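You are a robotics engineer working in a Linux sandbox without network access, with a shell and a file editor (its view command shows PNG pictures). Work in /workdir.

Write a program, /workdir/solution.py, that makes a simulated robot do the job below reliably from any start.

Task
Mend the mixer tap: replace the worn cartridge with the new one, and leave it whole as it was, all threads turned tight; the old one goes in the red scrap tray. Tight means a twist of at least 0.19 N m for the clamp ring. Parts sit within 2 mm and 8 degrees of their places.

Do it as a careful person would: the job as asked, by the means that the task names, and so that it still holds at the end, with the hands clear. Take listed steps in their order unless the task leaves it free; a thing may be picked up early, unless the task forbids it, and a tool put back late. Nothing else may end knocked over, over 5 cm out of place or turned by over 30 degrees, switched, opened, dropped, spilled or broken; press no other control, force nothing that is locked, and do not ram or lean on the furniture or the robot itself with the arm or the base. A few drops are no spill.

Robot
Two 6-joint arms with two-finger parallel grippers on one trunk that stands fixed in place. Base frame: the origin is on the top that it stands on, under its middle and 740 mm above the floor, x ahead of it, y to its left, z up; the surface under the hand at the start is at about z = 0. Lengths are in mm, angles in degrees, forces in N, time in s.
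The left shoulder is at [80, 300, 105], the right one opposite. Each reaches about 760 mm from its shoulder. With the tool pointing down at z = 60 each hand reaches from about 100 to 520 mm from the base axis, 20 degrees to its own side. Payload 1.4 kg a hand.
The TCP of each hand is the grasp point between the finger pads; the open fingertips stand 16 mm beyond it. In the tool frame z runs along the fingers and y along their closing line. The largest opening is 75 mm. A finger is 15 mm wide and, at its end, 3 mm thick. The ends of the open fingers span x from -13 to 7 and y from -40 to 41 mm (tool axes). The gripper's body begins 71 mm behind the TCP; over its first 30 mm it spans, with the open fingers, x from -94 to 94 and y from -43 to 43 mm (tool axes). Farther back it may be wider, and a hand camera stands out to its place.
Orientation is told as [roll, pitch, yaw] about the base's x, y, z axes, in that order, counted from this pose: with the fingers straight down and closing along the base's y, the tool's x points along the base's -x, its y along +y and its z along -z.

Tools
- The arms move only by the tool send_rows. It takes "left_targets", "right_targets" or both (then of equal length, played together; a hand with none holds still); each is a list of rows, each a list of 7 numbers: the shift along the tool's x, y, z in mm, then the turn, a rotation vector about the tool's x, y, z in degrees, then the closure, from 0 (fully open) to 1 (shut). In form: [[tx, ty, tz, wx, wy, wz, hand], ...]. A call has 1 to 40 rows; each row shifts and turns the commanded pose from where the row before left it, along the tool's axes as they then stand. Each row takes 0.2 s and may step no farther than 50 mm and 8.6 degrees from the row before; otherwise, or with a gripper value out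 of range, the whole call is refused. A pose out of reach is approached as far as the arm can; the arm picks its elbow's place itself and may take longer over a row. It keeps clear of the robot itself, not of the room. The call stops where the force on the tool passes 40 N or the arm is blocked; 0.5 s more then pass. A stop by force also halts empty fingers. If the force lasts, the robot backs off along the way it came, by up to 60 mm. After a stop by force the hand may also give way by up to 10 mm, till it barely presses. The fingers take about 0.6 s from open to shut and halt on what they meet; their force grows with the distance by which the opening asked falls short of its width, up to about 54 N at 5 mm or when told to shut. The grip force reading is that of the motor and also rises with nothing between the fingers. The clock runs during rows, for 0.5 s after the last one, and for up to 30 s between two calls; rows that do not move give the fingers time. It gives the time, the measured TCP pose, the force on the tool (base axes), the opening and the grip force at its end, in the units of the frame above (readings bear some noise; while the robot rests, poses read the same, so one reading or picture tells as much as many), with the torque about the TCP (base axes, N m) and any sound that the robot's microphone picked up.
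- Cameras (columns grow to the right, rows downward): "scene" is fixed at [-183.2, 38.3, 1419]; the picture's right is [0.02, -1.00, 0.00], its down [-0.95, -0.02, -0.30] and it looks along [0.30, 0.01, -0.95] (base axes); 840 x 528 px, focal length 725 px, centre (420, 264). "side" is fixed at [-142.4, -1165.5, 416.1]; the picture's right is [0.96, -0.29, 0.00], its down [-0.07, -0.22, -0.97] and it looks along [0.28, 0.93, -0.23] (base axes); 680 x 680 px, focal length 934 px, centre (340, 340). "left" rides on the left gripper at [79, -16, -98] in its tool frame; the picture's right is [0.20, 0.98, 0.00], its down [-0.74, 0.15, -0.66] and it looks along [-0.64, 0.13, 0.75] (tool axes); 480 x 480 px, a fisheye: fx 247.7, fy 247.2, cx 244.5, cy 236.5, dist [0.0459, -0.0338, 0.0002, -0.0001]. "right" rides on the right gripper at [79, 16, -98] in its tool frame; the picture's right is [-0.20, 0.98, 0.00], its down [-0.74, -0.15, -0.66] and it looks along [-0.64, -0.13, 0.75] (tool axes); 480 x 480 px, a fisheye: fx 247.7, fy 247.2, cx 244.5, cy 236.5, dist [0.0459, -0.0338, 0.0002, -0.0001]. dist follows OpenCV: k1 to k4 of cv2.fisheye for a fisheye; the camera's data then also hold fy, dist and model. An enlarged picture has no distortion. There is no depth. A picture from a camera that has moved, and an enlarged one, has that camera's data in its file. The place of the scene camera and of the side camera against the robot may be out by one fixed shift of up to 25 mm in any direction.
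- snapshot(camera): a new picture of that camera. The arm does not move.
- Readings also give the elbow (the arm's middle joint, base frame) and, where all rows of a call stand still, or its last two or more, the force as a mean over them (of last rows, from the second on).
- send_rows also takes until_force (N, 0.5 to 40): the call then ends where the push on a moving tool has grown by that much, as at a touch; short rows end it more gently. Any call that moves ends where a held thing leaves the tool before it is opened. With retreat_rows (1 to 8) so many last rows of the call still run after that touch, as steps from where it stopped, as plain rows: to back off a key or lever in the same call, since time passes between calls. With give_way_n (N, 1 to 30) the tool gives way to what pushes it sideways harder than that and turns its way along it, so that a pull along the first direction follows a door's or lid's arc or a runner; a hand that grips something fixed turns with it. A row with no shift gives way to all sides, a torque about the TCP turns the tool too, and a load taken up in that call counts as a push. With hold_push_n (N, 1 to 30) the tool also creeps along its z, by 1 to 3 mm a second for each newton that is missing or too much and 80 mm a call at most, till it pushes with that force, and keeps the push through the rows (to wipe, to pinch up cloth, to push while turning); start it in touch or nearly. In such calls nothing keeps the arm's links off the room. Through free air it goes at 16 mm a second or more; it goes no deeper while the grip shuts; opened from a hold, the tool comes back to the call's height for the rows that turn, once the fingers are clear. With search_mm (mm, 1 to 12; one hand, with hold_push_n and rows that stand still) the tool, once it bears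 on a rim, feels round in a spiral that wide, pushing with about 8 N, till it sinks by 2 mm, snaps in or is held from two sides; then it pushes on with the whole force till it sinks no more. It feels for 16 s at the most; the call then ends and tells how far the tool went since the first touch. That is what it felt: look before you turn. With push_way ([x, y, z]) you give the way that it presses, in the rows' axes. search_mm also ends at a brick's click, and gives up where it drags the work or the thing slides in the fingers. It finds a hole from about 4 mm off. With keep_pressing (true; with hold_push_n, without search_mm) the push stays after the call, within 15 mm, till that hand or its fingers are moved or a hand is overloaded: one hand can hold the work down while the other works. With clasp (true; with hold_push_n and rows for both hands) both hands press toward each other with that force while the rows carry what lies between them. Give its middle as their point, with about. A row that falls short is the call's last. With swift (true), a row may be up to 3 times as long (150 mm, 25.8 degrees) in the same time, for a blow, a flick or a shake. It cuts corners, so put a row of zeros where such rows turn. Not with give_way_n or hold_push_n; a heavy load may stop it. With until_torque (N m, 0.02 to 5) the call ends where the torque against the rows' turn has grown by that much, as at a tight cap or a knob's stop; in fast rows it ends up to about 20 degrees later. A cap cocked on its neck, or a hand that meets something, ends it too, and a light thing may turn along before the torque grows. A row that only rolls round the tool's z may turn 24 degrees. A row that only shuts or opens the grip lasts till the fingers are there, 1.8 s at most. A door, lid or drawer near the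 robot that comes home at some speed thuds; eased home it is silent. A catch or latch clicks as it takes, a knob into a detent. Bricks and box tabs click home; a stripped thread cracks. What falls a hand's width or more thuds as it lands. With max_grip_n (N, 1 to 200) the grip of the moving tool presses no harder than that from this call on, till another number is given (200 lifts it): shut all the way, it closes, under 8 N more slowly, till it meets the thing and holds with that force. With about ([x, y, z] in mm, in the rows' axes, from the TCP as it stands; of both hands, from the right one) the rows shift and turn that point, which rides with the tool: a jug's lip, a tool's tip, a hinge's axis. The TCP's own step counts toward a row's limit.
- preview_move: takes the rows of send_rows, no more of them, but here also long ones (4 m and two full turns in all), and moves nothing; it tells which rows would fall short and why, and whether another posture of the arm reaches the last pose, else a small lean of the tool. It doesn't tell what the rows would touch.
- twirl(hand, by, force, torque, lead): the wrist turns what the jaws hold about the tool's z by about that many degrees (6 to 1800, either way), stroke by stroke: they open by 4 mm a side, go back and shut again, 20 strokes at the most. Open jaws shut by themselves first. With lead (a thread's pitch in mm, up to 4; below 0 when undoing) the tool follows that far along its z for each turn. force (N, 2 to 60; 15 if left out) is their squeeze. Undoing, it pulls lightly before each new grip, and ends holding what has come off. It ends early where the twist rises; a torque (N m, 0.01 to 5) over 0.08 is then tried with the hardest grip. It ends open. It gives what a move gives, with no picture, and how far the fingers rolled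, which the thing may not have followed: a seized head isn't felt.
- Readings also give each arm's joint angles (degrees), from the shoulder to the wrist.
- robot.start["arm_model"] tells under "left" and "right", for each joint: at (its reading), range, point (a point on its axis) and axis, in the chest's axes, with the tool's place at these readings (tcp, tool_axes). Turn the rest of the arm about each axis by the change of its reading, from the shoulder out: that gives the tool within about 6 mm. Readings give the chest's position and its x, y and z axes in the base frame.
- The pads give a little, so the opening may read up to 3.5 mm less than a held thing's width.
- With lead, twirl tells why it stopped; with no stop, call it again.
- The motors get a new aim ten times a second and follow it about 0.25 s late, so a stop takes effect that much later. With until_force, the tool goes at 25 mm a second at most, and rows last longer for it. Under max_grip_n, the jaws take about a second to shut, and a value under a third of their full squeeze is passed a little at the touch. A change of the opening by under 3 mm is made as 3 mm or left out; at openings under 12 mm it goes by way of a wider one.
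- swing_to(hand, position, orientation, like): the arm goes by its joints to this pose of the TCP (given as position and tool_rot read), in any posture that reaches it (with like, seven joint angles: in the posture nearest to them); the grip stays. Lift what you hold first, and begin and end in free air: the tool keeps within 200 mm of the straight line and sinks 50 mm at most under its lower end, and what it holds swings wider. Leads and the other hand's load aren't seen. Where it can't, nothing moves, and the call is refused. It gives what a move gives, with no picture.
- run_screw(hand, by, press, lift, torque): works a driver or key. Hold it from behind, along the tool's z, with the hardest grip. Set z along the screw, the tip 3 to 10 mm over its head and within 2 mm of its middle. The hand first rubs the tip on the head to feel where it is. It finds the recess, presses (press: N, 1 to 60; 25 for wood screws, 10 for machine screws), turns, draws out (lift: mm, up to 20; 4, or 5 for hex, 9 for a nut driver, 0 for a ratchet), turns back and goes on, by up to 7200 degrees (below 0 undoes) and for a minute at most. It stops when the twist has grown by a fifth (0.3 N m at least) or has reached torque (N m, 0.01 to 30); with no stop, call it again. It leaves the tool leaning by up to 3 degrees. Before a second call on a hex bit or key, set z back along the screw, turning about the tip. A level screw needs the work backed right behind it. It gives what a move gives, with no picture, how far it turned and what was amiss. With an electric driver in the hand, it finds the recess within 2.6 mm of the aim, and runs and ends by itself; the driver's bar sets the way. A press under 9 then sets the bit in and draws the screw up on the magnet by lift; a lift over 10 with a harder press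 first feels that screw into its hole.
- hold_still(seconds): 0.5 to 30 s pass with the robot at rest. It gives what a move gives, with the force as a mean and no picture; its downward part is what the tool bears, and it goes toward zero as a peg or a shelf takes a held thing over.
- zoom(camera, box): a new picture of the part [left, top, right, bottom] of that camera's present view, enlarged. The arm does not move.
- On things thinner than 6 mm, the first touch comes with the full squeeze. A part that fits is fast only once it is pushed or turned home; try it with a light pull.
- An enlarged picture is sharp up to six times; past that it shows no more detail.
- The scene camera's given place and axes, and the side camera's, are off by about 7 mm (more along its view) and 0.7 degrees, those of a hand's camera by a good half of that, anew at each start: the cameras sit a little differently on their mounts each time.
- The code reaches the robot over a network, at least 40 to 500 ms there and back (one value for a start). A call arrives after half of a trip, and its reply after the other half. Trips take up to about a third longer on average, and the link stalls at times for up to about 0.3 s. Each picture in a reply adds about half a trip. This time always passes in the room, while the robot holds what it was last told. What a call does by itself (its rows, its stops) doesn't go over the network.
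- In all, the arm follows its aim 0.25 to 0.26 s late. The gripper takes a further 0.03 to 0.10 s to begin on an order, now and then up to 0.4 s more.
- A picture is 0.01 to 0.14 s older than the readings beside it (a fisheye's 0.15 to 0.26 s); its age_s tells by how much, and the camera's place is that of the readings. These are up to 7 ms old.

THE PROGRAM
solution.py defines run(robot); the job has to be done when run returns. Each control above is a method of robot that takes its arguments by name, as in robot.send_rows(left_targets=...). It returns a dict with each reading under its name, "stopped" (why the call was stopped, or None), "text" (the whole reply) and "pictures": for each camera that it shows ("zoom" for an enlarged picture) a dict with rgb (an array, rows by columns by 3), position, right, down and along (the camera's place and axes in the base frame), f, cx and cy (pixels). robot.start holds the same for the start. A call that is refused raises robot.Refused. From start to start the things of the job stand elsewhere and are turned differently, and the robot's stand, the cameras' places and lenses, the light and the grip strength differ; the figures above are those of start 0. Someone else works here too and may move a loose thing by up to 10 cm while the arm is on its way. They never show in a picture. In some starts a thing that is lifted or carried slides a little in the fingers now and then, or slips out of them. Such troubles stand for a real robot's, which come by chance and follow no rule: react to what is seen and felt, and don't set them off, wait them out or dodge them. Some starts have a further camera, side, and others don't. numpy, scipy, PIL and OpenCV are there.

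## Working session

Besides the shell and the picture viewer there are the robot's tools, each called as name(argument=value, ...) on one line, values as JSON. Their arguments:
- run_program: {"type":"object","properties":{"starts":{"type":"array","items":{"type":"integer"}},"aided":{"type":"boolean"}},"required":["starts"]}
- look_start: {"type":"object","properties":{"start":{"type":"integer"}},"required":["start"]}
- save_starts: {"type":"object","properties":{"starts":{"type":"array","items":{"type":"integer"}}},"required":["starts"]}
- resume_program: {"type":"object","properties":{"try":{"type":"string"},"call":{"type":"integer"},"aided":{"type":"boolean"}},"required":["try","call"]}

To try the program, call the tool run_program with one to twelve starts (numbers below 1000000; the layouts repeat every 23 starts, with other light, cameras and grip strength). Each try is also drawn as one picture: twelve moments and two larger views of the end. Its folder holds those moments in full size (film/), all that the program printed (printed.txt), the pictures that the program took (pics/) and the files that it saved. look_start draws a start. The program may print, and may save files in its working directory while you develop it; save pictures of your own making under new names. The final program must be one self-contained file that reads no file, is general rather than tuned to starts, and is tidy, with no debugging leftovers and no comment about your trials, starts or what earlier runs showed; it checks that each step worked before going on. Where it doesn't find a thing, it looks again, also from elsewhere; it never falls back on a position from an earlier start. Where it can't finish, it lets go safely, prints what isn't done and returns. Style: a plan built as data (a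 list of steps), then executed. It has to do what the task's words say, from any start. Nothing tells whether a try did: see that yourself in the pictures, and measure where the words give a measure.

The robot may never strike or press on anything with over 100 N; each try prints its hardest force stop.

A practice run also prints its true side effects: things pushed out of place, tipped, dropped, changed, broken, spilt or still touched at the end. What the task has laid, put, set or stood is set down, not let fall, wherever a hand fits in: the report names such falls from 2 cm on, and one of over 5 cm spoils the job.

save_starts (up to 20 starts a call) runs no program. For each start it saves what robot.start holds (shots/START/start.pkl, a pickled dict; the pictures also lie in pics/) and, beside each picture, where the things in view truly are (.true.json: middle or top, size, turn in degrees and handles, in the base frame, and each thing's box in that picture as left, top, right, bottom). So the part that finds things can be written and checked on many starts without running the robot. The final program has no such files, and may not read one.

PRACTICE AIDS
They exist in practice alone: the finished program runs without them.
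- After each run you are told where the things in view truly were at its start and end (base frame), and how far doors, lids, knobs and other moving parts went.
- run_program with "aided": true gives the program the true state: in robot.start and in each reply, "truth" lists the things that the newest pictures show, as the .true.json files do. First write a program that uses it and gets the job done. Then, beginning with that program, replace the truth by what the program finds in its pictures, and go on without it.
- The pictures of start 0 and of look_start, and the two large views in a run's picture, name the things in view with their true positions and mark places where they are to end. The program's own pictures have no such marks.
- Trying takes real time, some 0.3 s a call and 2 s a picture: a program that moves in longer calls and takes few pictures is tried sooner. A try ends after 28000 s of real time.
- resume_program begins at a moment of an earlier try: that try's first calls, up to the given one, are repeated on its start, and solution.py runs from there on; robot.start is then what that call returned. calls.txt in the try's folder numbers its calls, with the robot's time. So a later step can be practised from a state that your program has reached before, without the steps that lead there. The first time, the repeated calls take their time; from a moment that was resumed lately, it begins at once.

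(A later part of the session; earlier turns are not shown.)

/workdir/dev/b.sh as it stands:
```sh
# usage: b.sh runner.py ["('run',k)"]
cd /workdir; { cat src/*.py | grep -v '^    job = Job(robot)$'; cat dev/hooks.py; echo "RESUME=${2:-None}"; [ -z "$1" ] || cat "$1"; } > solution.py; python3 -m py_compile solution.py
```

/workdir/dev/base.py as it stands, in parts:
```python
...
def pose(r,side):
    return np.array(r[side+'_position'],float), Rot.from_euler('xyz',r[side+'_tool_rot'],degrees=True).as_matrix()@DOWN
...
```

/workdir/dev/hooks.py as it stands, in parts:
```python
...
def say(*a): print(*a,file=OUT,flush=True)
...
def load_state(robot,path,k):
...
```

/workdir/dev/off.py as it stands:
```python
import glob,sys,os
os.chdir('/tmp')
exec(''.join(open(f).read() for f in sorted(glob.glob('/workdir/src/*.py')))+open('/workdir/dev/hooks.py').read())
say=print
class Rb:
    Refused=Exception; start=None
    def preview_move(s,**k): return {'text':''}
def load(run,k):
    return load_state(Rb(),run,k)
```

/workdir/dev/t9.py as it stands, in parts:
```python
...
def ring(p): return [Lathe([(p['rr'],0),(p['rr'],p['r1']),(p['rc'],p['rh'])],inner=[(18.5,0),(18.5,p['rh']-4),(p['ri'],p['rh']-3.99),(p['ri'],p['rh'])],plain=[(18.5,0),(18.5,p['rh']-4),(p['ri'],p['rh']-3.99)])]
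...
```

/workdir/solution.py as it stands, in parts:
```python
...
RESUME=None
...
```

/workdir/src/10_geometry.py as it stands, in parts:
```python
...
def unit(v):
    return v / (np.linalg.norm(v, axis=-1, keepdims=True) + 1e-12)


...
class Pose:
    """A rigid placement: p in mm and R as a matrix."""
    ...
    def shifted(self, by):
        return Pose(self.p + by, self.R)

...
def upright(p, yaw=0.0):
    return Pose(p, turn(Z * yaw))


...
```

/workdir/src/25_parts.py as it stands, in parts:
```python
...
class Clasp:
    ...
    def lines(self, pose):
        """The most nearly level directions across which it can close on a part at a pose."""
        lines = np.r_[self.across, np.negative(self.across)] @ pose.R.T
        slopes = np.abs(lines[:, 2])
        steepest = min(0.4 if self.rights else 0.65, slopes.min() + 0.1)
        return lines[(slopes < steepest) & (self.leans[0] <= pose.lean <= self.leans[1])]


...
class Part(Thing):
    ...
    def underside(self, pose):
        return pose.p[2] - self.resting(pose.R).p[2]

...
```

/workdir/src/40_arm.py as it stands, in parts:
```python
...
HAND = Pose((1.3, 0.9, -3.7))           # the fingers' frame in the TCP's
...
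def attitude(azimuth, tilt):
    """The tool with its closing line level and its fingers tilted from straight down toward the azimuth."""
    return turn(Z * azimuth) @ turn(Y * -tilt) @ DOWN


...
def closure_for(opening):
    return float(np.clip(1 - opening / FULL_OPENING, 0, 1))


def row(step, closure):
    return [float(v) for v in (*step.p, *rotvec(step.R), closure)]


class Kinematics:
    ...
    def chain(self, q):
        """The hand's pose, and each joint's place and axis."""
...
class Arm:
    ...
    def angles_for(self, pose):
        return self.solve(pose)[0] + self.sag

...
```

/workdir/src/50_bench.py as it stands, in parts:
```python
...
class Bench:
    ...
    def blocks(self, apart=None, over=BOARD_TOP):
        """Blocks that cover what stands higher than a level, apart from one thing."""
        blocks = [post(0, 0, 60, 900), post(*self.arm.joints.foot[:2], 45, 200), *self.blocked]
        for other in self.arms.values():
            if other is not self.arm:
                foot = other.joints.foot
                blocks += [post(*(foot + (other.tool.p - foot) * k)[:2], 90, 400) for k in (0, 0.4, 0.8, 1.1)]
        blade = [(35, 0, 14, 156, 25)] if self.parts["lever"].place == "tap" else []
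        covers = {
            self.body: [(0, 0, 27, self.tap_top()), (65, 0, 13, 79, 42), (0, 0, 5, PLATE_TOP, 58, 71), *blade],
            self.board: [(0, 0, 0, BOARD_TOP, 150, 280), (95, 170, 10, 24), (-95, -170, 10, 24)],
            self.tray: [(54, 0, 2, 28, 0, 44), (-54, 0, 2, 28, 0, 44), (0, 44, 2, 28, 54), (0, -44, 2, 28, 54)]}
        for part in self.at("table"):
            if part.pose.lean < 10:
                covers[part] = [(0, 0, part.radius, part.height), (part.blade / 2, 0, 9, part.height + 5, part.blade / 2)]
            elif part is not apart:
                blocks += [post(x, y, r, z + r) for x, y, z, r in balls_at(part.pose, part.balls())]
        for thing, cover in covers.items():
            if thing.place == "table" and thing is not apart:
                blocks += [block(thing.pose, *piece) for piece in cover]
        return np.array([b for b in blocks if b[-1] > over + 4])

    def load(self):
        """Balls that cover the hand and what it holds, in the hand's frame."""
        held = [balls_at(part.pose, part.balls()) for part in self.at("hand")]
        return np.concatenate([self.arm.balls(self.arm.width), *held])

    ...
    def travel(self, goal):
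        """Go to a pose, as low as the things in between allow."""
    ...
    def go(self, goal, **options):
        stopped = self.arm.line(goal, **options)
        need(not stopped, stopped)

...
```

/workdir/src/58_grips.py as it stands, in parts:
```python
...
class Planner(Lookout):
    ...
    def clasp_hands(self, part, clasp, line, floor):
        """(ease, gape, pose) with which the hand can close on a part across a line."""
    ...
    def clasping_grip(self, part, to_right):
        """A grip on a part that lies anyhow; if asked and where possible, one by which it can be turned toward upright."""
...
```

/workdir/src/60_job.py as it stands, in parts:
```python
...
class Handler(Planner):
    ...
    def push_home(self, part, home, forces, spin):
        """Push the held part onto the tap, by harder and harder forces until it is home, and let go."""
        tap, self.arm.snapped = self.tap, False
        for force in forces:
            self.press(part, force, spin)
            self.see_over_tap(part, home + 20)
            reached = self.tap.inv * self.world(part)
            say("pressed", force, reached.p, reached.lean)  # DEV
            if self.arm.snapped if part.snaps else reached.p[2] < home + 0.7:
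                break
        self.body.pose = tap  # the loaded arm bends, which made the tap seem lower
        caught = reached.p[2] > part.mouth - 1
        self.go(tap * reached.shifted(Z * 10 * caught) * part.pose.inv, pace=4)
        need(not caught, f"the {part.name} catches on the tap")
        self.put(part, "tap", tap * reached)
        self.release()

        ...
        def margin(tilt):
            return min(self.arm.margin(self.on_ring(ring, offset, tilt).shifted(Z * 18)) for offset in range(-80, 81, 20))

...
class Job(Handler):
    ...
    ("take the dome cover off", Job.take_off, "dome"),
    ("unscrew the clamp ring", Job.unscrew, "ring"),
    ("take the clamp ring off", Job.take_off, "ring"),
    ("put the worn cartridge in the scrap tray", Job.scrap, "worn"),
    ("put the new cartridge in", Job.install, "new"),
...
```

View /workdir/v/a.jpg

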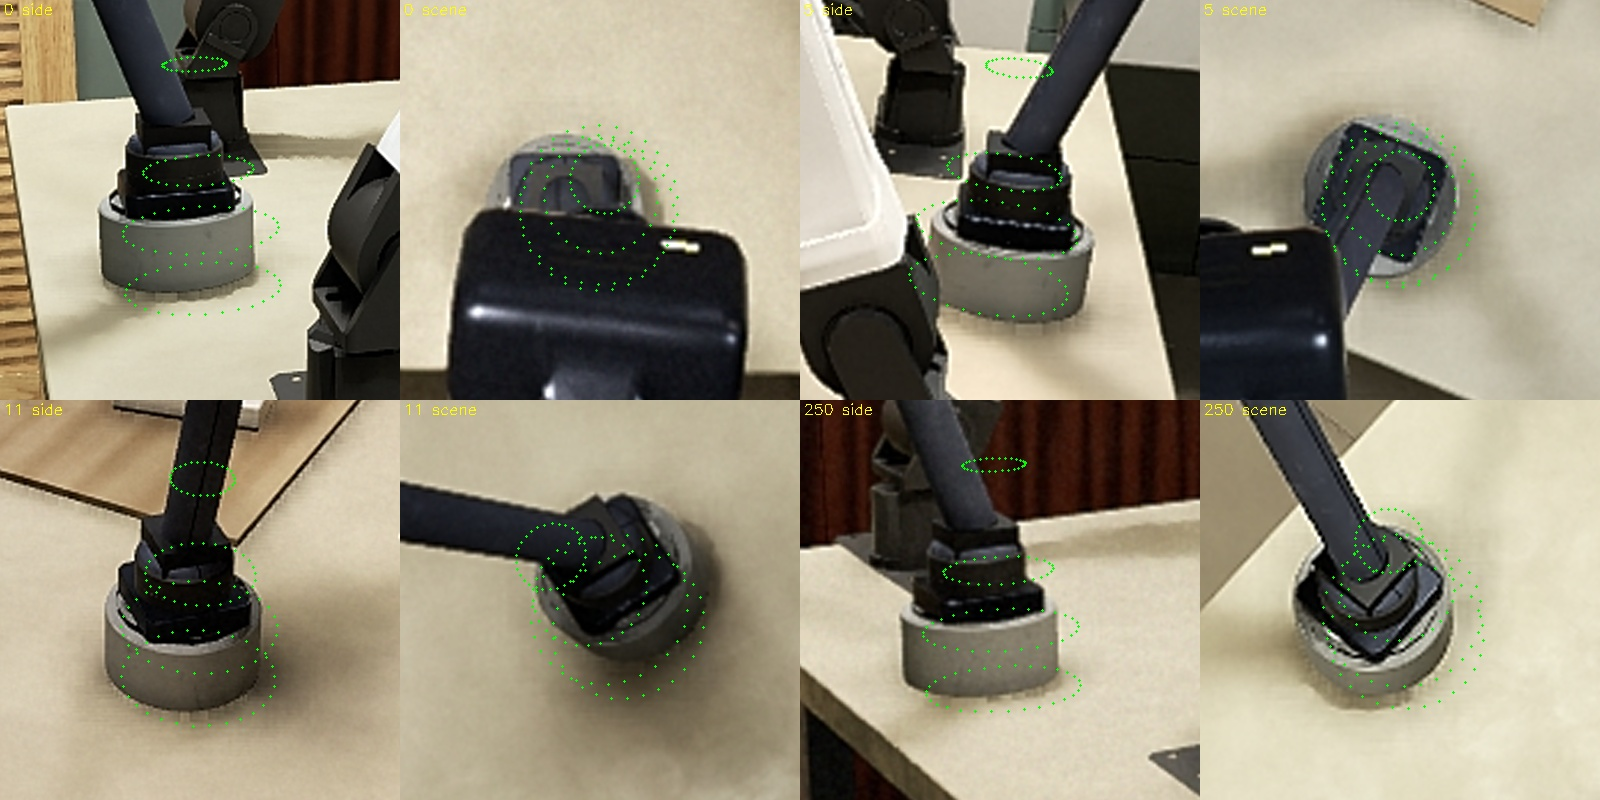

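```bash
cd /workdir && sed -i 's/blocks = \[post(0, 0, 60, 900), post/blocks = [post(0, 0, 51, 62), post(0, 0, 36, 900), post/' src/50_bench.py && grep -n "post(0, 0, 51" src/50_bench.py && cat > dev/t31.py <<'E'
exec(open('/workdir/dev/off.py').read())
job=load('045_start250','9_1'); ring=job.parts['ring']; ring.place='table'
print(ring.pose.p,ring.pose.R[:,2])
for clasp in ring.clasps:
    for line in clasp.lines(ring.pose):
        for e,g,h in job.clasp_hands(ring,clasp,line,ring.underside(ring.pose)):
            print(clasp.width,line,'%.1f'%e,g,h.R[:,2],job.arm.margin(h))
g=job.clasping_grip(ring,True); print(g)
E
python3 dev/t31.py
```

```text
137:        blocks = [post(0, 0, 51, 62), post(0, 0, 36, 900), post(*self.arm.joints.foot[:2], 45, 200), *self.blocked]
[80.8 30.  24.6] [-0.5 -0.9 -0. ]
26 [-0.5 -0.9 -0. ] -3.6 10 [-0.5  0.3 -0.8] 42.24476912923633
26 [-0.5 -0.9 -0. ] 0.2 22.0 [-0.6  0.3 -0.7] 39.242268948166384
26 [-0.5 -0.9 -0. ] 1.9 22.0 [-0.7  0.3 -0.7] 35.94122758156142
26 [0.5 0.9 0. ] -3.7 22.0 [-0.6  0.3 -0.7] 33.23772555221923
26 [0.5 0.9 0. ] -3.3 22.0 [-0.5  0.3 -0.8] 30.048402831791392
26 [0.5 0.9 0. ] -2.8 22.0 [-0.4  0.2 -0.9] 26.971921078199657
26 [0.5 0.9 0. ] -2.2 22.0 [-0.4  0.2 -0.9] 23.937439995128415
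26 [0.5 0.9 0. ] -1.5 22.0 [-0.3  0.1 -1. ] 20.90748240128616
26 [0.5 0.9 0. ] -0.6 22.0 [-0.2  0.1 -1. ] 17.828814583149708
26 [0.5 0.9 0. ] -4.9 10 [-0.1  0.  -1. ] 14.669675491718465
clasp clamp ring merit 1.9 w 26+22 lean 90 -> 90 hand 48 -> 48 of 10
Grip(hand=<__main__.Pose object at 0x7f6c12c6f1d0>, width=26, gape=22.0, attitudes=(array([[ 0. ,  0.9, -0.5],
       [-0. , -0.5, -0.9],
       [-1. ,  0. , -0. ]]), array([[ 0. ,  0.9, -0.5],
       [-0. , -0.5, -0.9],
       [-1. ,  0. , -0. ]])))
```

```bash
cd /workdir && cat > dev/post2.py <<'E'

def dev_start(robot):
    job=load_state(robot,*RESUME); P=job.parts
    P['new'].place,P['new'].pose='lost',upright((178,-388,8))
    return job,8
E
sh dev/b.sh dev/post2.py "('045_start250',9)"
```

```text
(no output)
```

resume_program(try="045_start250", call=447, aided=true)

```text
start 250: the program ran to its end; ended at 1514 s after 282 calls; force stops 0; side effects: none; picture: runs/046_start250/film.png
truly, at the start (base frame, mm): mixer tap body middle [245.0, -172.0, 58.0], turned -114.0 degrees; new cartridge middle [178.0, -388.0, 38.0], turned -162.0 degrees; dome cover middle [270.0, -183.0, 113.0], turned -114.0 degrees; tap lever middle [245.0, -172.0, 146.0], turned -114.0 degrees; scrap top [331.0, -406.0, 12.0], turned -98.0 degrees; mixer tap board middle [320.0, -207.0, 12.0], turned -98.0 degrees; red scrap tray middle [331.0, -406.0, 22.0], turned -98.0 degrees; mixer tap leaflet middle [635.0, 155.0, 133.0], turned -90.0 degrees; green t-shirt middle [361.0, -702.0, 32.0], its own corners (two of the hem, then the upper outer ends) [[365.0, -781.0, 1.0], [357.0, -709.0, 1.0], [459.0, -653.0, 1.0], [284.0, -757.0, 1.0]], the middle of its top edge [383.0, -618.0, 5.0], 20%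 lying open
truly, at the end (base frame, mm): mixer tap body middle [246.0, -173.0, 58.0], turned -114.0 degrees; new cartridge middle [271.0, -184.0, 116.0], turned 66.0 degrees; clamp ring middle [75.0, 10.0, 22.0], turned 153.0 degrees; dome cover middle [388.0, -276.0, 25.0], turned -145.0 degrees; tap lever middle [229.0, 26.0, 23.0], turned -109.0 degrees; worn cartridge middle [345.0, -414.0, 42.0], turned 157.0 degrees; scrap top [334.0, -407.0, 12.0], turned -98.0 degrees; green t-shirt middle [361.0, -702.0, 32.0], its own corners (two of the hem, then the upper outer ends) [[365.0, -781.0, 1.0], [357.0, -709.0, 1.0], [459.0, -653.0, 1.0], [284.0, -757.0, 1.0]], the middle of its top edge [383.0, -618.0, 5.0], 20% lying open; red scrap tray middle [334.0, -407.0, 22.0], turned -98.0 degrees
TROUBLE 8_0 the new cartridge did not come down on its spot
TROUBLE 8_1 the new cartridge has shifted
TROUBLE 9_0 the clamp ring is out of reach
TROUBLE 9_1 the clamp ring is out of reach
Could not set the clamp ring on: the clamp ring is out of reach.
Not done: set the clamp ring on; tighten the clamp ring; put the dome cover on; put the lever on; move the hand clear.
```

```bash
cd /workdir && cut -c1-220 runs/046_start250/log.txt | grep -v "hunt " | sed -n '1,130p' | grep -v "^  #" | head -110; tail -120 runs/046_start250/calls.txt | awk '{printf "%s ", substr($4,1,4)} END{print ""}'
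```

```text
== 8 put the new cartridge in call 447 real 44 cpu 0
travel [ 220.3 -419.6  120. ] 16 level 0 spare 41
      TRUE 451 mixer tap body [ 246. -173.   58. -114.    0.]
      TRUE 451 new cartridge [ 146. -449.   22.   26.   90.]
      TRUE 451 clamp ring [ 75.  10.  22. 153.  90.]
      TRUE 451 dome cover [ 387. -276.   25. -145.    0.]
      TRUE 451 tap lever [ 222.   18.   23. -119.    0.]
      TRUE 451 worn cartridge [ 345. -414.   42.  157.    0.]
      TRUE 451 red scrap tray [ 334. -407.   22.  -98.    0.]
travel [ 201.3 -460.9  120. ] 11 level 0 spare 42
located new cartridge table [ 142.4 -449.4   23.3] yaw 25 lean 90
clasp new cartridge merit 43.1 w 29+22 lean 90 -> 24 hand 12 -> 54 of 94
travel [ 138.2 -440.6   73.1] 11 level 0 spare 4
settle [-0.  -0.4  0.3 -0.1 -0.   0.2] [-0.1  0.1 -0.1 -0.1 -0.2 -0.2]
gripped | t 985.5 [ 137.7 -438.2   34. ] F [-1.3  0.9 -0.8] T [0.01, 0.03, 0.03] w 27.5 60.1  stops so far: 1, the hardest at 40 N
lifted | t 988.1 [ 137.6 -437.5   57.3] F [ 0.   0.2 -1.2] T [-0.01, -0.02, 0.0] w 27.5 60.0  stops so far: 1, the hardest at 40 N
      TRUE 468 new cartridge [ 145. -449.   45.   26.   91.]
travel [236.7  -6.4  56.6] 54 level 150 spare 4
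      TRUE 472 new cartridge [247.   0.  65. 123.  23.]
      call 474 send_rows stopped in row 4 (right hand): the force on the tool changed by as much as was asked; the commanded pose now lies on the row's line, as far along as the tool got []
down 25.3 | t 1009.3 [244.    4.8  61.8] F [ 0.1 -0.3 -0.5] T [0.06, -0.04, -0.04] w 27.5 59.7 stopped in row 4 (right hand): the force on the tool changed by as much as was asked; the commanded pose now lies on the row'
      call 475 send_rows stopped in row 17 (right hand): the force on the tool changed by as much as was asked; the commanded pose now lies on the row's line, as far along as the tool got []
down 25.9 | t 1013.5 [246.7   9.1  62.2] F [ 0.9 -0.1 -0.8] T [0.0, -0.04, -0.01] w 27.5 60.4 stopped in row 17 (right hand): the force on the tool changed by as much as was asked; the commanded pose now lies on the row'
TROUBLE 8_0 the new cartridge did not come down on its spot call 475
trouble | t 1013.5 [246.7   9.1  62.2] F [ 0.9 -0.1 -0.8] T [0.0, -0.04, -0.01] w 27.5 60.4 stopped in row 17 (right hand): the force on the tool changed by as much as was asked; the commanded pose now lies on the row's 
      TRUE 478 new cartridge [254.  11. 108. 122.  19.]
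      TRUE 478 tap lever [ 229.   26.   23. -109.    0.]
travel [ 307.3 -310.6   56.6] 35 level 270 spare -11
      TRUE 487 new cartridge [ 311. -310.   44.   77.   28.]
      call 489 send_rows stopped in row 7 (right hand): the force on the tool changed by as much as was asked; the commanded pose now lies on the row's line, as far along as the tool got []
down 0.3 | t 1037.2 [ 311.2 -309.6   36.9] F [ 0.6  0.6 -0.5] T [-0.01, -0.06, 0.02] w 27.5 60.0 stopped in row 7 (right hand): the force on the tool changed by as much as was asked; the commanded pose now lies on the ro
travel [ 278.3 -308.5  120. ] 24 level 0 spare 9
      TRUE 497 new cartridge [ 312. -312.   38.   78.    0.]
located new cartridge table [ 311.9 -310.2   36.8] yaw -10 lean 0
grip new cartridge ease 9.9 tilt 28 off 82
travel [ 310.5 -318.2  100.8] 24 level 120 spare 4
slot 90 45.880252838134766 63.4739990234375
slot 90 54.88127899169922 95.24840545654297
TROUBLE 8_1 the new cartridge has shifted call 506
trouble | t 1072.4 [ 309.6 -321.3   76.3] F [ 0.1  0.8 -0.2] T [-0.02, -0.01, 0.01] w 30.6 0.0  stops so far: 1, the hardest at 40 N
grip new cartridge ease 10.1 tilt 36 off -11
travel [ 302.4 -309.8   99.3] 37 level 0 spare 3
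slot -90 1.666386604309082 84.83595275878906
grip new cartridge ease 9.3 tilt 20 off 80
travel [ 310.5 -317.1  103.4] 35 level 120 spare 2
slot 90 32.73500061035156 42.72553634643555
slot 90 43.284603118896484 53.91659164428711
settle [-1.  -0.3 -0.2  0.   0.2 -0. ] [-0.   0.2 -0.3 -0.  -0.2  0.1]
settle [-1.2 -0.2 -0.2  0.   0.2  0.1] [-0.1  0.2 -0.3  0.2 -0.2 -0.1]
settle [ 0.5 -0.2  1.  -0.2 -0.2 -0. ] [-0.   0.1 -0.4  0.2 -0.1  0. ]
gripped | t 1123.7 [ 310.6 -319.    70. ] F [-1.1 -0.7  0.5] T [0.04, 0.01, 0.01] w 8.2 60.5  stops so far: 1, the hardest at 40 N
lifted | t 1126.4 [ 307.4 -317.8   91.8] F [-0.5 -0.3 -1.5] T [-0.02, -0.01, 0.0] w 8.0 60.7  stops so far: 1, the hardest at 40 N
      TRUE 530 new cartridge [ 309. -311.   60.   77.    1.]
travel [ 269.4 -188.5  182.2] 24 level 180 spare 4
      TRUE 532 new cartridge [ 269. -185.  150.   67.    1.]
align 106 [ 1.8  1.1 -5.2  0.6 -0.7 -0.2]
settle [ 1.7 -0.5  1.6  0.2 -0.1 -0.2] [-0.3  0.  -0.6 -0.1 -0.2 -0.1]
settle [-1.5 -0.8 -0.8  0.   0.4  0.1] [-0.5 -0.  -0.4  0.1 -0.4 -0.3]
settle [-1.6 -0.3 -0.3 -0.1 -0.1  0.1] [-0.3 -0.4 -0.1  0.  -0.3 -0.3]
      TRUE 537 new cartridge [ 272. -184.  145.   66.    0.]
align 106 [-1.2  0.4 -0.4  0.1 -0.1  0.1]
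settle [ 1.   0.9 -0.2 -0.1  0.2  0.1] [-0.2  0.  -0.4  0.1 -0.2 -0.3]
settle [-0.3 -0.9  0.4 -0.1 -0.1 -0.1] [-0.3 -0.2 -0.3  0.2 -0.2 -0.3]
settle [ 0.1  0.1  0.  -0.  -0.1  0.1] [-0.3 -0.2 -0.3  0.1 -0.1 -0.3]
align 106 [ 0.4  0.6 -0.1  0.  -0.1  0.1]
steer [  0.7   1.2 101.1] [ 0.1 -0.4  0.2] lag -1 | t 1157.1 [ 268.  -190.   171.6] F [ 2.3  0.6 -0.3] T [-0.03, 0.02, 0.0] w 8.0 60.6  stops so far: 1, the hardest at 40 N
steer [ 0.9  0.9 99.4] [-0.2  0.3  0.2] lag -5 | t 1159.0 [ 267.3 -189.9  169.9] F [-0.3 -0.4  4.4] T [-0.05, 0.07, 0.03] w 8.0 60.1  stops so far: 1, the hardest at 40 N
steer [ 1.1  0.7 99.4] [-0.5  0.9  0.2] lag -10 | t 1160.7 [ 266.5 -189.9  169.8] F [-0.1 -1.4  8.5] T [-0.09, 0.17, 0.02] w 8.0 60.2  stops so far: 1, the hardest at 40 N
steer [ 1.4  0.3 99.2] [-0.5  0.9 -0. ] lag -13 | t 1162.2 [ 266.4 -189.5  169.6] F [-0.4 -0.9  9.3] T [-0.11, 0.22, -0.01] w 8.0 59.6  stops so far: 1, the hardest at 40 N
steer [ 0.9  0.6 98.9] [-0.5  0.8  0.2] lag -15 | t 1163.7 [ 266.8 -190.   169.3] F [-1.3 -1.2 11.6] T [-0.17, 0.25, -0.02] w 8.0 59.5  stops so far: 1, the hardest at 40 N
steer [ 0.7  0.6 98.8] [-0.5  0.7  0.2] lag -18 | t 1165.1 [ 267.1 -190.   169.2] F [-2.3 -1.2 12.3] T [-0.15, 0.24, -0.01] w 8.0 59.7  stops so far: 1, the hardest at 40 N
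steer [ 1.3  0.1 98.3] [-0.3  0.5 -0. ] lag -21 | t 1166.6 [ 267.  -189.2  168.7] F [-2.1 -2.5 15.8] T [-0.22, 0.31, 0.03] w 8.0 59.9  stops so far: 1, the hardest at 40 N
      TRUE 551 new cartridge [ 269. -185.  138.   66.    0.]
      TRUE 552 new cartridge [ 272. -184.  127.   66.    1.]
pressed 14 [-0.1  0.1 88.6] 1.2139159016779961
steer [ 0.2 -0.8 80.4] [ 0.4 -1.2  0. ] lag -7 | t 1171.6 [ 270.1 -187.7  150.3] F [-0.3  0.   4.8] T [-0.01, 0.06, -0.04] w 8.0 60.1  stops so far: 1, the hardest at 40 N
steer [-0.  -1.2 77.9] [-0.1  0.1  0. ] lag -10 | t 1173.5 [ 269.1 -188.   147.7] F [-0.1 -0.7  7.3] T [-0.07, 0.05, -0.04] w 8.0 59.6  stops so far: 1, the hardest at 40 N
steer [ 0.3 -1.4 77.6] [-0.4  0.7 -0.1] lag -16 | t 1175.2 [ 268.3 -188.   147.4] F [-0.6 -1.3 11.9] T [-0.09, 0.22, -0.01] w 8.0 59.7  stops so far: 1, the hardest at 40 N
steer [ 0.2 -1.5 77.5] [-0.6  1.2 -0. ] lag -21 | t 1176.8 [ 267.9 -188.2  147.1] F [-1.5 -1.5 15. ] T [-0.13, 0.32, 0.0] w 8.0 60.4  stops so far: 1, the hardest at 40 N
steer [ 0.2 -1.5 75.2] [-0.4  0.7  0. ] lag -24 | t 1178.5 [ 268.4 -187.9  145. ] F [-2.3 -2.  16.6] T [-0.14, 0.29, 0.0] w 8.0 60.0  stops so far: 1, the hardest at 40 N
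steer [ 0.2 -1.7 74.9] [-0.4  0.7  0. ] lag -27 | t 1180.0 [ 268.5 -187.7  144.7] F [-2.4 -3.6 20.2] T [-0.17, 0.36, 0.03] w 8.0 60.0  stops so far: 1, the hardest at 40 N
steer [ 0.  -1.8 74.8] [-0.3  0.7  0. ] lag -30 | t 1181.5 [ 268.7 -187.6  144.5] F [-3.5 -3.1 20.7] T [-0.13, 0.35, 0.02] w 8.0 59.7  stops so far: 1, the hardest at 40 N
steer [-0.2 -1.8 74.6] [-0.3  0.5  0.1] lag -33 | t 1183.0 [ 269.  -187.6  144.3] F [-4.  -2.4 24.2] T [-0.17, 0.37, -0.04] w 8.0 60.0  stops so far: 1, the hardest at 40 N
      TRUE 563 new cartridge [ 271. -184.  116.   66.    1.]
pressed 24 [-0.3 -0.4 78. ] 0.8189587199615732
seated [-0.4 -0.4 78. ] 0.8027613532621828 -1.7057272369354601
== 9 set the clamp ring on call 569 real 343 cpu 26
travel [100.7 -13.8 210. ] 22 level 0 spare 4
travel [ 47.7  -4.8 210. ] 24 level 270 spare -28
located clamp ring table [74.8 18.3 24.8] yaw 62 lean 90
travel [360.1 295.4 310. ] 2 level 0 spare 131
travel [ 86.2 599.  310. ] 20 level 0 spare 132
TROUBLE 9_0 the clamp ring is out of reach call 593
trouble | t 1220.3 [ 47.2  -5.6 211.1] F [ 0.1  0.3 -0.4] T [0.01, 0.03, 0.0] w 74.6 0.0  stops so far: 1, the hardest at 40 N
travel [106.    5.8 120. ] 20 level 270 spare -23
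travel [ 47.  -5. 210.] 20 level 270 spare -24
located clamp ring table [75.5 18.1 25. ] yaw -27 lean 90
TROUBLE 9_1 the clamp ring is out of reach call 615
trouble | t 1269.4 [ 46.4  -5.2 207.8] F [-0.7 -0.4  0.2] T [-0.02, 0.0, -0.01] w 74.9 0.2  stops so far: 1, the hardest at 40 N
travel [106.6   5.5 120. ] 20 level 270 spare -24
travel [ 46.9  -4.8 210. ] 20 level 270 spare -24
located clamp ring table [75.1 18.1 25.1] yaw 62 lean 90
TROUBLE 9_2 the clamp ring is out of reach call 637
trouble | t 1309.3 [ 46.1  -5.7 208.4] F [ 0.1 -0.2  0.2] T [0.02, 0.01, 0.02] w 74.9 0.0  stops so far: 1, the hardest at 40 N
travel [106.3   5.6 120. ] 20 level 270 spare -23
travel [ 47.1  -5.2 210. ] 20 level 270 spare -23
prev prev prev prev prev prev send send prev prev send zoom zoom prev prev send zoom zoom prev prev prev prev prev prev prev prev prev prev send send prev prev send zoom zoom prev prev send zoom zoom prev prev prev prev prev prev prev prev prev prev send send prev prev send zoom zoom prev prev send zoom zoom prev prev prev prev prev prev prev prev prev prev send send prev prev send zoom zoom prev prev send zoom zoom prev prev prev prev prev prev prev prev prev prev send send prev prev send zoom zoom prev prev send zoom zoom prev prev prev prev prev prev prev prev prev prev send send send send 
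```

```bash
cd /workdir && cat > dev/post3.py <<'E'

def run(robot):
    job=load_state(robot,*RESUME); ring=job.parts['ring']; ring.place='table'; arm=job.arm
    job.travel(Pose((200,-60,230),attitude(60,20)))
    def pv(poses,opening):
        route=[arm.angles_for(p) for p in poses]
        tcps=[arm.joints.chain(q)[0]*HAND.inv for q in (*np.linspace(arm.aim,route[0],5),*route[1:])]
        return job.robot.preview_move(right_targets=[row(a.inv*b,closure_for(opening)) for a,b in zip(tcps,tcps[1:])])['text']
    for clasp in ring.clasps:
        for line in clasp.lines(ring.pose):
            for e,g,h in job.clasp_hands(ring,clasp,line,ring.underside(ring.pose)):
                out=unit(h.p*(1,1,0))
                say(h.R[:,2],g,pv([h.shifted(out*d) for d in (60,45,30,20,10,5,0)],clasp.width+g)[:420].replace('\n',' / '))
E
sh dev/b.sh dev/post3.py "('046_start250','9_0')"
```

```text
(no output)
```

resume_program(try="046_start250", call=593, aided=true)

```text
start 250: the program ran to its end; ended at 1250 s after 11 calls; force stops 0; side effects: none; picture: runs/047_start250/film.png
truly, at the start (base frame, mm): mixer tap body middle [245.0, -172.0, 58.0], turned -114.0 degrees; new cartridge middle [178.0, -388.0, 38.0], turned -162.0 degrees; dome cover middle [270.0, -183.0, 113.0], turned -114.0 degrees; tap lever middle [245.0, -172.0, 146.0], turned -114.0 degrees; scrap top [331.0, -406.0, 12.0], turned -98.0 degrees; mixer tap board middle [320.0, -207.0, 12.0], turned -98.0 degrees; red scrap tray middle [331.0, -406.0, 22.0], turned -98.0 degrees; mixer tap leaflet middle [635.0, 155.0, 133.0], turned -90.0 degrees; green t-shirt middle [361.0, -702.0, 32.0], its own corners (two of the hem, then the upper outer ends) [[365.0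, -781.0, 1.0], [357.0, -709.0, 1.0], [459.0, -653.0, 1.0], [284.0, -757.0, 1.0]], the middle of its top edge [383.0, -618.0, 5.0], 20% lying open
truly, at the end (base frame, mm): mixer tap body middle [246.0, -173.0, 58.0], turned -114.0 degrees; new cartridge middle [271.0, -184.0, 116.0], turned 66.0 degrees; clamp ring middle [75.0, 10.0, 22.0], turned 153.0 degrees; dome cover middle [388.0, -276.0, 25.0], turned -145.0 degrees; tap lever middle [230.0, 25.0, 23.0], turned -109.0 degrees; worn cartridge middle [345.0, -414.0, 42.0], turned 157.0 degrees; scrap top [334.0, -407.0, 12.0], turned -98.0 degrees; mixer tap board middle [320.0, -207.0, 12.0], turned -98.0 degrees; red scrap tray middle [334.0, -407.0, 22.0], turned -98.0 degrees
```

```bash
cd /workdir && cat runs/047_start250/log.txt
```

```text
travel [200. -60. 230.] 15 level 0 spare 3
[-0.5  0.3 -0.8] 10 right hand would fall short: row 9, 10 (row 9: the arm would meet the robot's body; short by 7.0 mm and 0.0 degrees; no clear posture reaches the last pose from here; it does with the tool turned by [-21.0, 10.0, 19.0] degrees about the base axes)
[-0.6  0.3 -0.7] 22.0 right hand would fall short: row 9, 10 (row 9: the arm would meet the robot's body; short by 6.0 mm and 0.0 degrees; no clear posture reaches the last pose from here)
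[-0.7  0.3 -0.7] 22.0 right hand would fall short: row 9, 10 (row 9: the arm would meet the robot's body; short by 7.0 mm and 0.0 degrees; no clear posture reaches the last pose from here)
[-0.6  0.3 -0.7] 22.0 right hand would fall short: row 8, 9, 10 (row 8: the arm would meet the robot's body; short by 4.0 mm and 0.0 degrees; no clear posture reaches the last pose from here; it does with the tool turned by [-20.0, 9.0, 21.0] degrees about the base axes)
[-0.5  0.3 -0.8] 22.0 right hand would fall short: row 8, 9, 10 (row 8: the arm would meet the robot's body; short by 4.0 mm and 0.0 degrees; no clear posture reaches the last pose from here; it does with the tool turned by [-21.0, 10.0, 19.0] degrees about the base axes)
[-0.4  0.2 -0.9] 22.0 right hand would fall short: row 8, 9, 10 (row 8: the arm would meet the robot's body; short by 5.0 mm and 0.0 degrees; no clear posture reaches the last pose from here)
[-0.4  0.2 -0.9] 22.0 right hand would fall short: row 8, 9, 10 (row 8: the arm would meet the robot's body; short by 5.0 mm and 0.0 degrees; no clear posture reaches the last pose from here)
[-0.3  0.1 -1. ] 22.0 right hand would fall short: row 8, 9, 10 (row 8: the arm would meet the robot's body; short by 5.0 mm and 0.0 degrees; no clear posture reaches the last pose from here)
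[-0.2  0.1 -1. ] 22.0 right hand would fall short: row 8, 9, 10 (row 8: the arm would meet the robot's body; short by 5.0 mm and 0.0 degrees; no clear posture reaches the last pose from here)
[-0.1  0.  -1. ] 10 right hand would fall short: row 8, 9, 10 (row 8: the arm would meet the robot's body; short by 5.0 mm and 0.0 degrees; no clear posture reaches the last pose from here)
```

```bash
cd /workdir && sed -i 's/blocks = \[post(0, 0, 51, 62), post(0, 0, 36, 900), post/blocks = [post(0, 0, 60, 900), post/' src/50_bench.py && python3 - <<'E'
def sub(path, a, b):
    s=open(path).read()
    assert s.count(a)==1,(path,a,s.count(a))
    open(path,'w').write(s.replace(a,b))
sub('src/60_job.py','''    ("unscrew the clamp ring", Job.unscrew, "ring"),
    ("take the clamp ring off", Job.take_off, "ring"),
''','''    ("unscrew the clamp ring", Job.unscrew, "ring"),
    ("lay the clamp ring aside", Job.take_off, "ring"),
''')
sub('src/60_job.py','''        """Push the held part onto the tap, by harder and harder forces until it is home, and let go."""''','''        """Push the held part onto the tap, harder and harder until it is home, and let go; lift it if it catches."""''')
E
diff -r src_039 src | grep -v '^[0-9-]' | cut -c1-150 | tail -50; sh dev/b.sh ""
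```

```text
<         return lines[(slopes < min(0.4 if self.rights else 0.65, slopes.min() + 0.1)) & (self.leans[0] <= pose.lean <= self.leans[1])]
>         steepest = min(0.4 if self.rights else 0.65, slopes.min() + 0.1)
>         return lines[(slopes < steepest) & (self.leans[0] <= pose.lean <= self.leans[1])]
<             Clasp(Z * 8, [X], 30, (130, 180), rights=True), Clasp(Z * 8, [heading(a) for a in range(0, 180, 20)], 30, (130, 180))]
>             Clasp(Z * 8, [X], 30, (130, 180), rights=True),
>             Clasp(Z * 8, [heading(a) for a in range(0, 180, 20)], 30, (130, 180))]
diff -r src_039/50_bench.py src/50_bench.py
<         for under, half, top in ((self.tray, (55, 45), TRAY_FLOOR), (self.body, (62, 75), PLATE_TOP), (self.board, (150, 280), BOARD_TOP)):
>         for under, half, top in ((self.tray, (55, 45), TRAY_FLOOR), (self.body, (62, 75), PLATE_TOP),
>                                  (self.board, (150, 280), BOARD_TOP)):
<         return np.concatenate([self.arm.balls(self.arm.width)] + [balls_at(part.pose, part.balls()) for part in self.at("hand")])
>         held = [balls_at(part.pose, part.balls()) for part in self.at("hand")]
>         return np.concatenate([self.arm.balls(self.arm.width), *held])
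> 
diff -r src_039/55_look.py src/55_look.py
<         for merit, pose in sweep(view, shapes, [rest.shifted(c) for c in cells for rest in rests], reach / count, slack, screens):
>         poses = [rest.shifted(c) for c in cells for rest in rests]
>         for merit, pose in sweep(view, shapes, poses, reach / count, slack, screens):
<             return min(room(balls_at(pose, self.load()), blocks).min(), 15) - 12 * (hidden + 0.9 * stale) - 99 * (arm.margin(pose) < 1)
>             spare = min(room(balls_at(pose, self.load()), blocks).min(), 15)
>             return spare - 12 * (hidden + 0.9 * stale) - 99 * (arm.margin(pose) < 1)
<         self.travel(max(poses, key=merit))
>         poses.sort(key=merit, reverse=True)
>         self.travel(next((pose for pose in poses if arm.reaches([pose], arm.width)), poses[0]))
diff -r src_039/58_grips.py src/58_grips.py
>         hand = rest * part.pose.inv
<                         for ease, spot in self.placings(spots[x], ANY_WAY, rest * part.pose.inv, 55, balls, blocks, 0)])[1] * rest
>                         for ease, spot in self.placings(spots[x], ANY_WAY, hand, 55, balls, blocks, 0)])[1] * rest
> 
diff -r src_039/60_job.py src/60_job.py
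<         """Push the held part onto the tap, by harder and harder forces until it is home, and let go."""
>         """Push the held part onto the tap, harder and harder until it is home, and let go; lift it if it catches."""
<         self.go(tap * reached * part.pose.inv, pace=4)
>         caught = reached.p[2] > part.mouth - 1
>         self.go(tap * reached.shifted(Z * 10 * caught) * part.pose.inv, pace=4)
>         need(not caught, f"the {part.name} catches on the tap")
<         """Turn the ring stroke by stroke, pulling lightly, until it lifts off its thread."""
>         """Turn the ring stroke by stroke, pulling lightly, until it leaves its thread, and lift it off."""
<             level = arm.tool.p[2]
>             level, held = arm.tool.p[2], arm.tool.inv * self.world(ring)
<             free = arm.tool.p[2] - level > 5 and ring.pose.p[2] > RING_LOOSE - 1.5
<             self.go(arm.goal.shifted(-Z * (13 if free else 9)), pace=3)
>             if arm.tool.p[2] - level > 5 and ring.pose.p[2] > RING_LOOSE - 1.5:
>                 ring.place, ring.pose = "hand", held
>                 return self.pull(ring)
>             self.go(arm.goal.shifted(-Z * 9), pace=3)
<             if free:
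<                 return self.leave_ring(ring)
<     ("take the clamp ring off", Job.take_off, "ring"),
>     ("lay the clamp ring aside", Job.take_off, "ring"),
```

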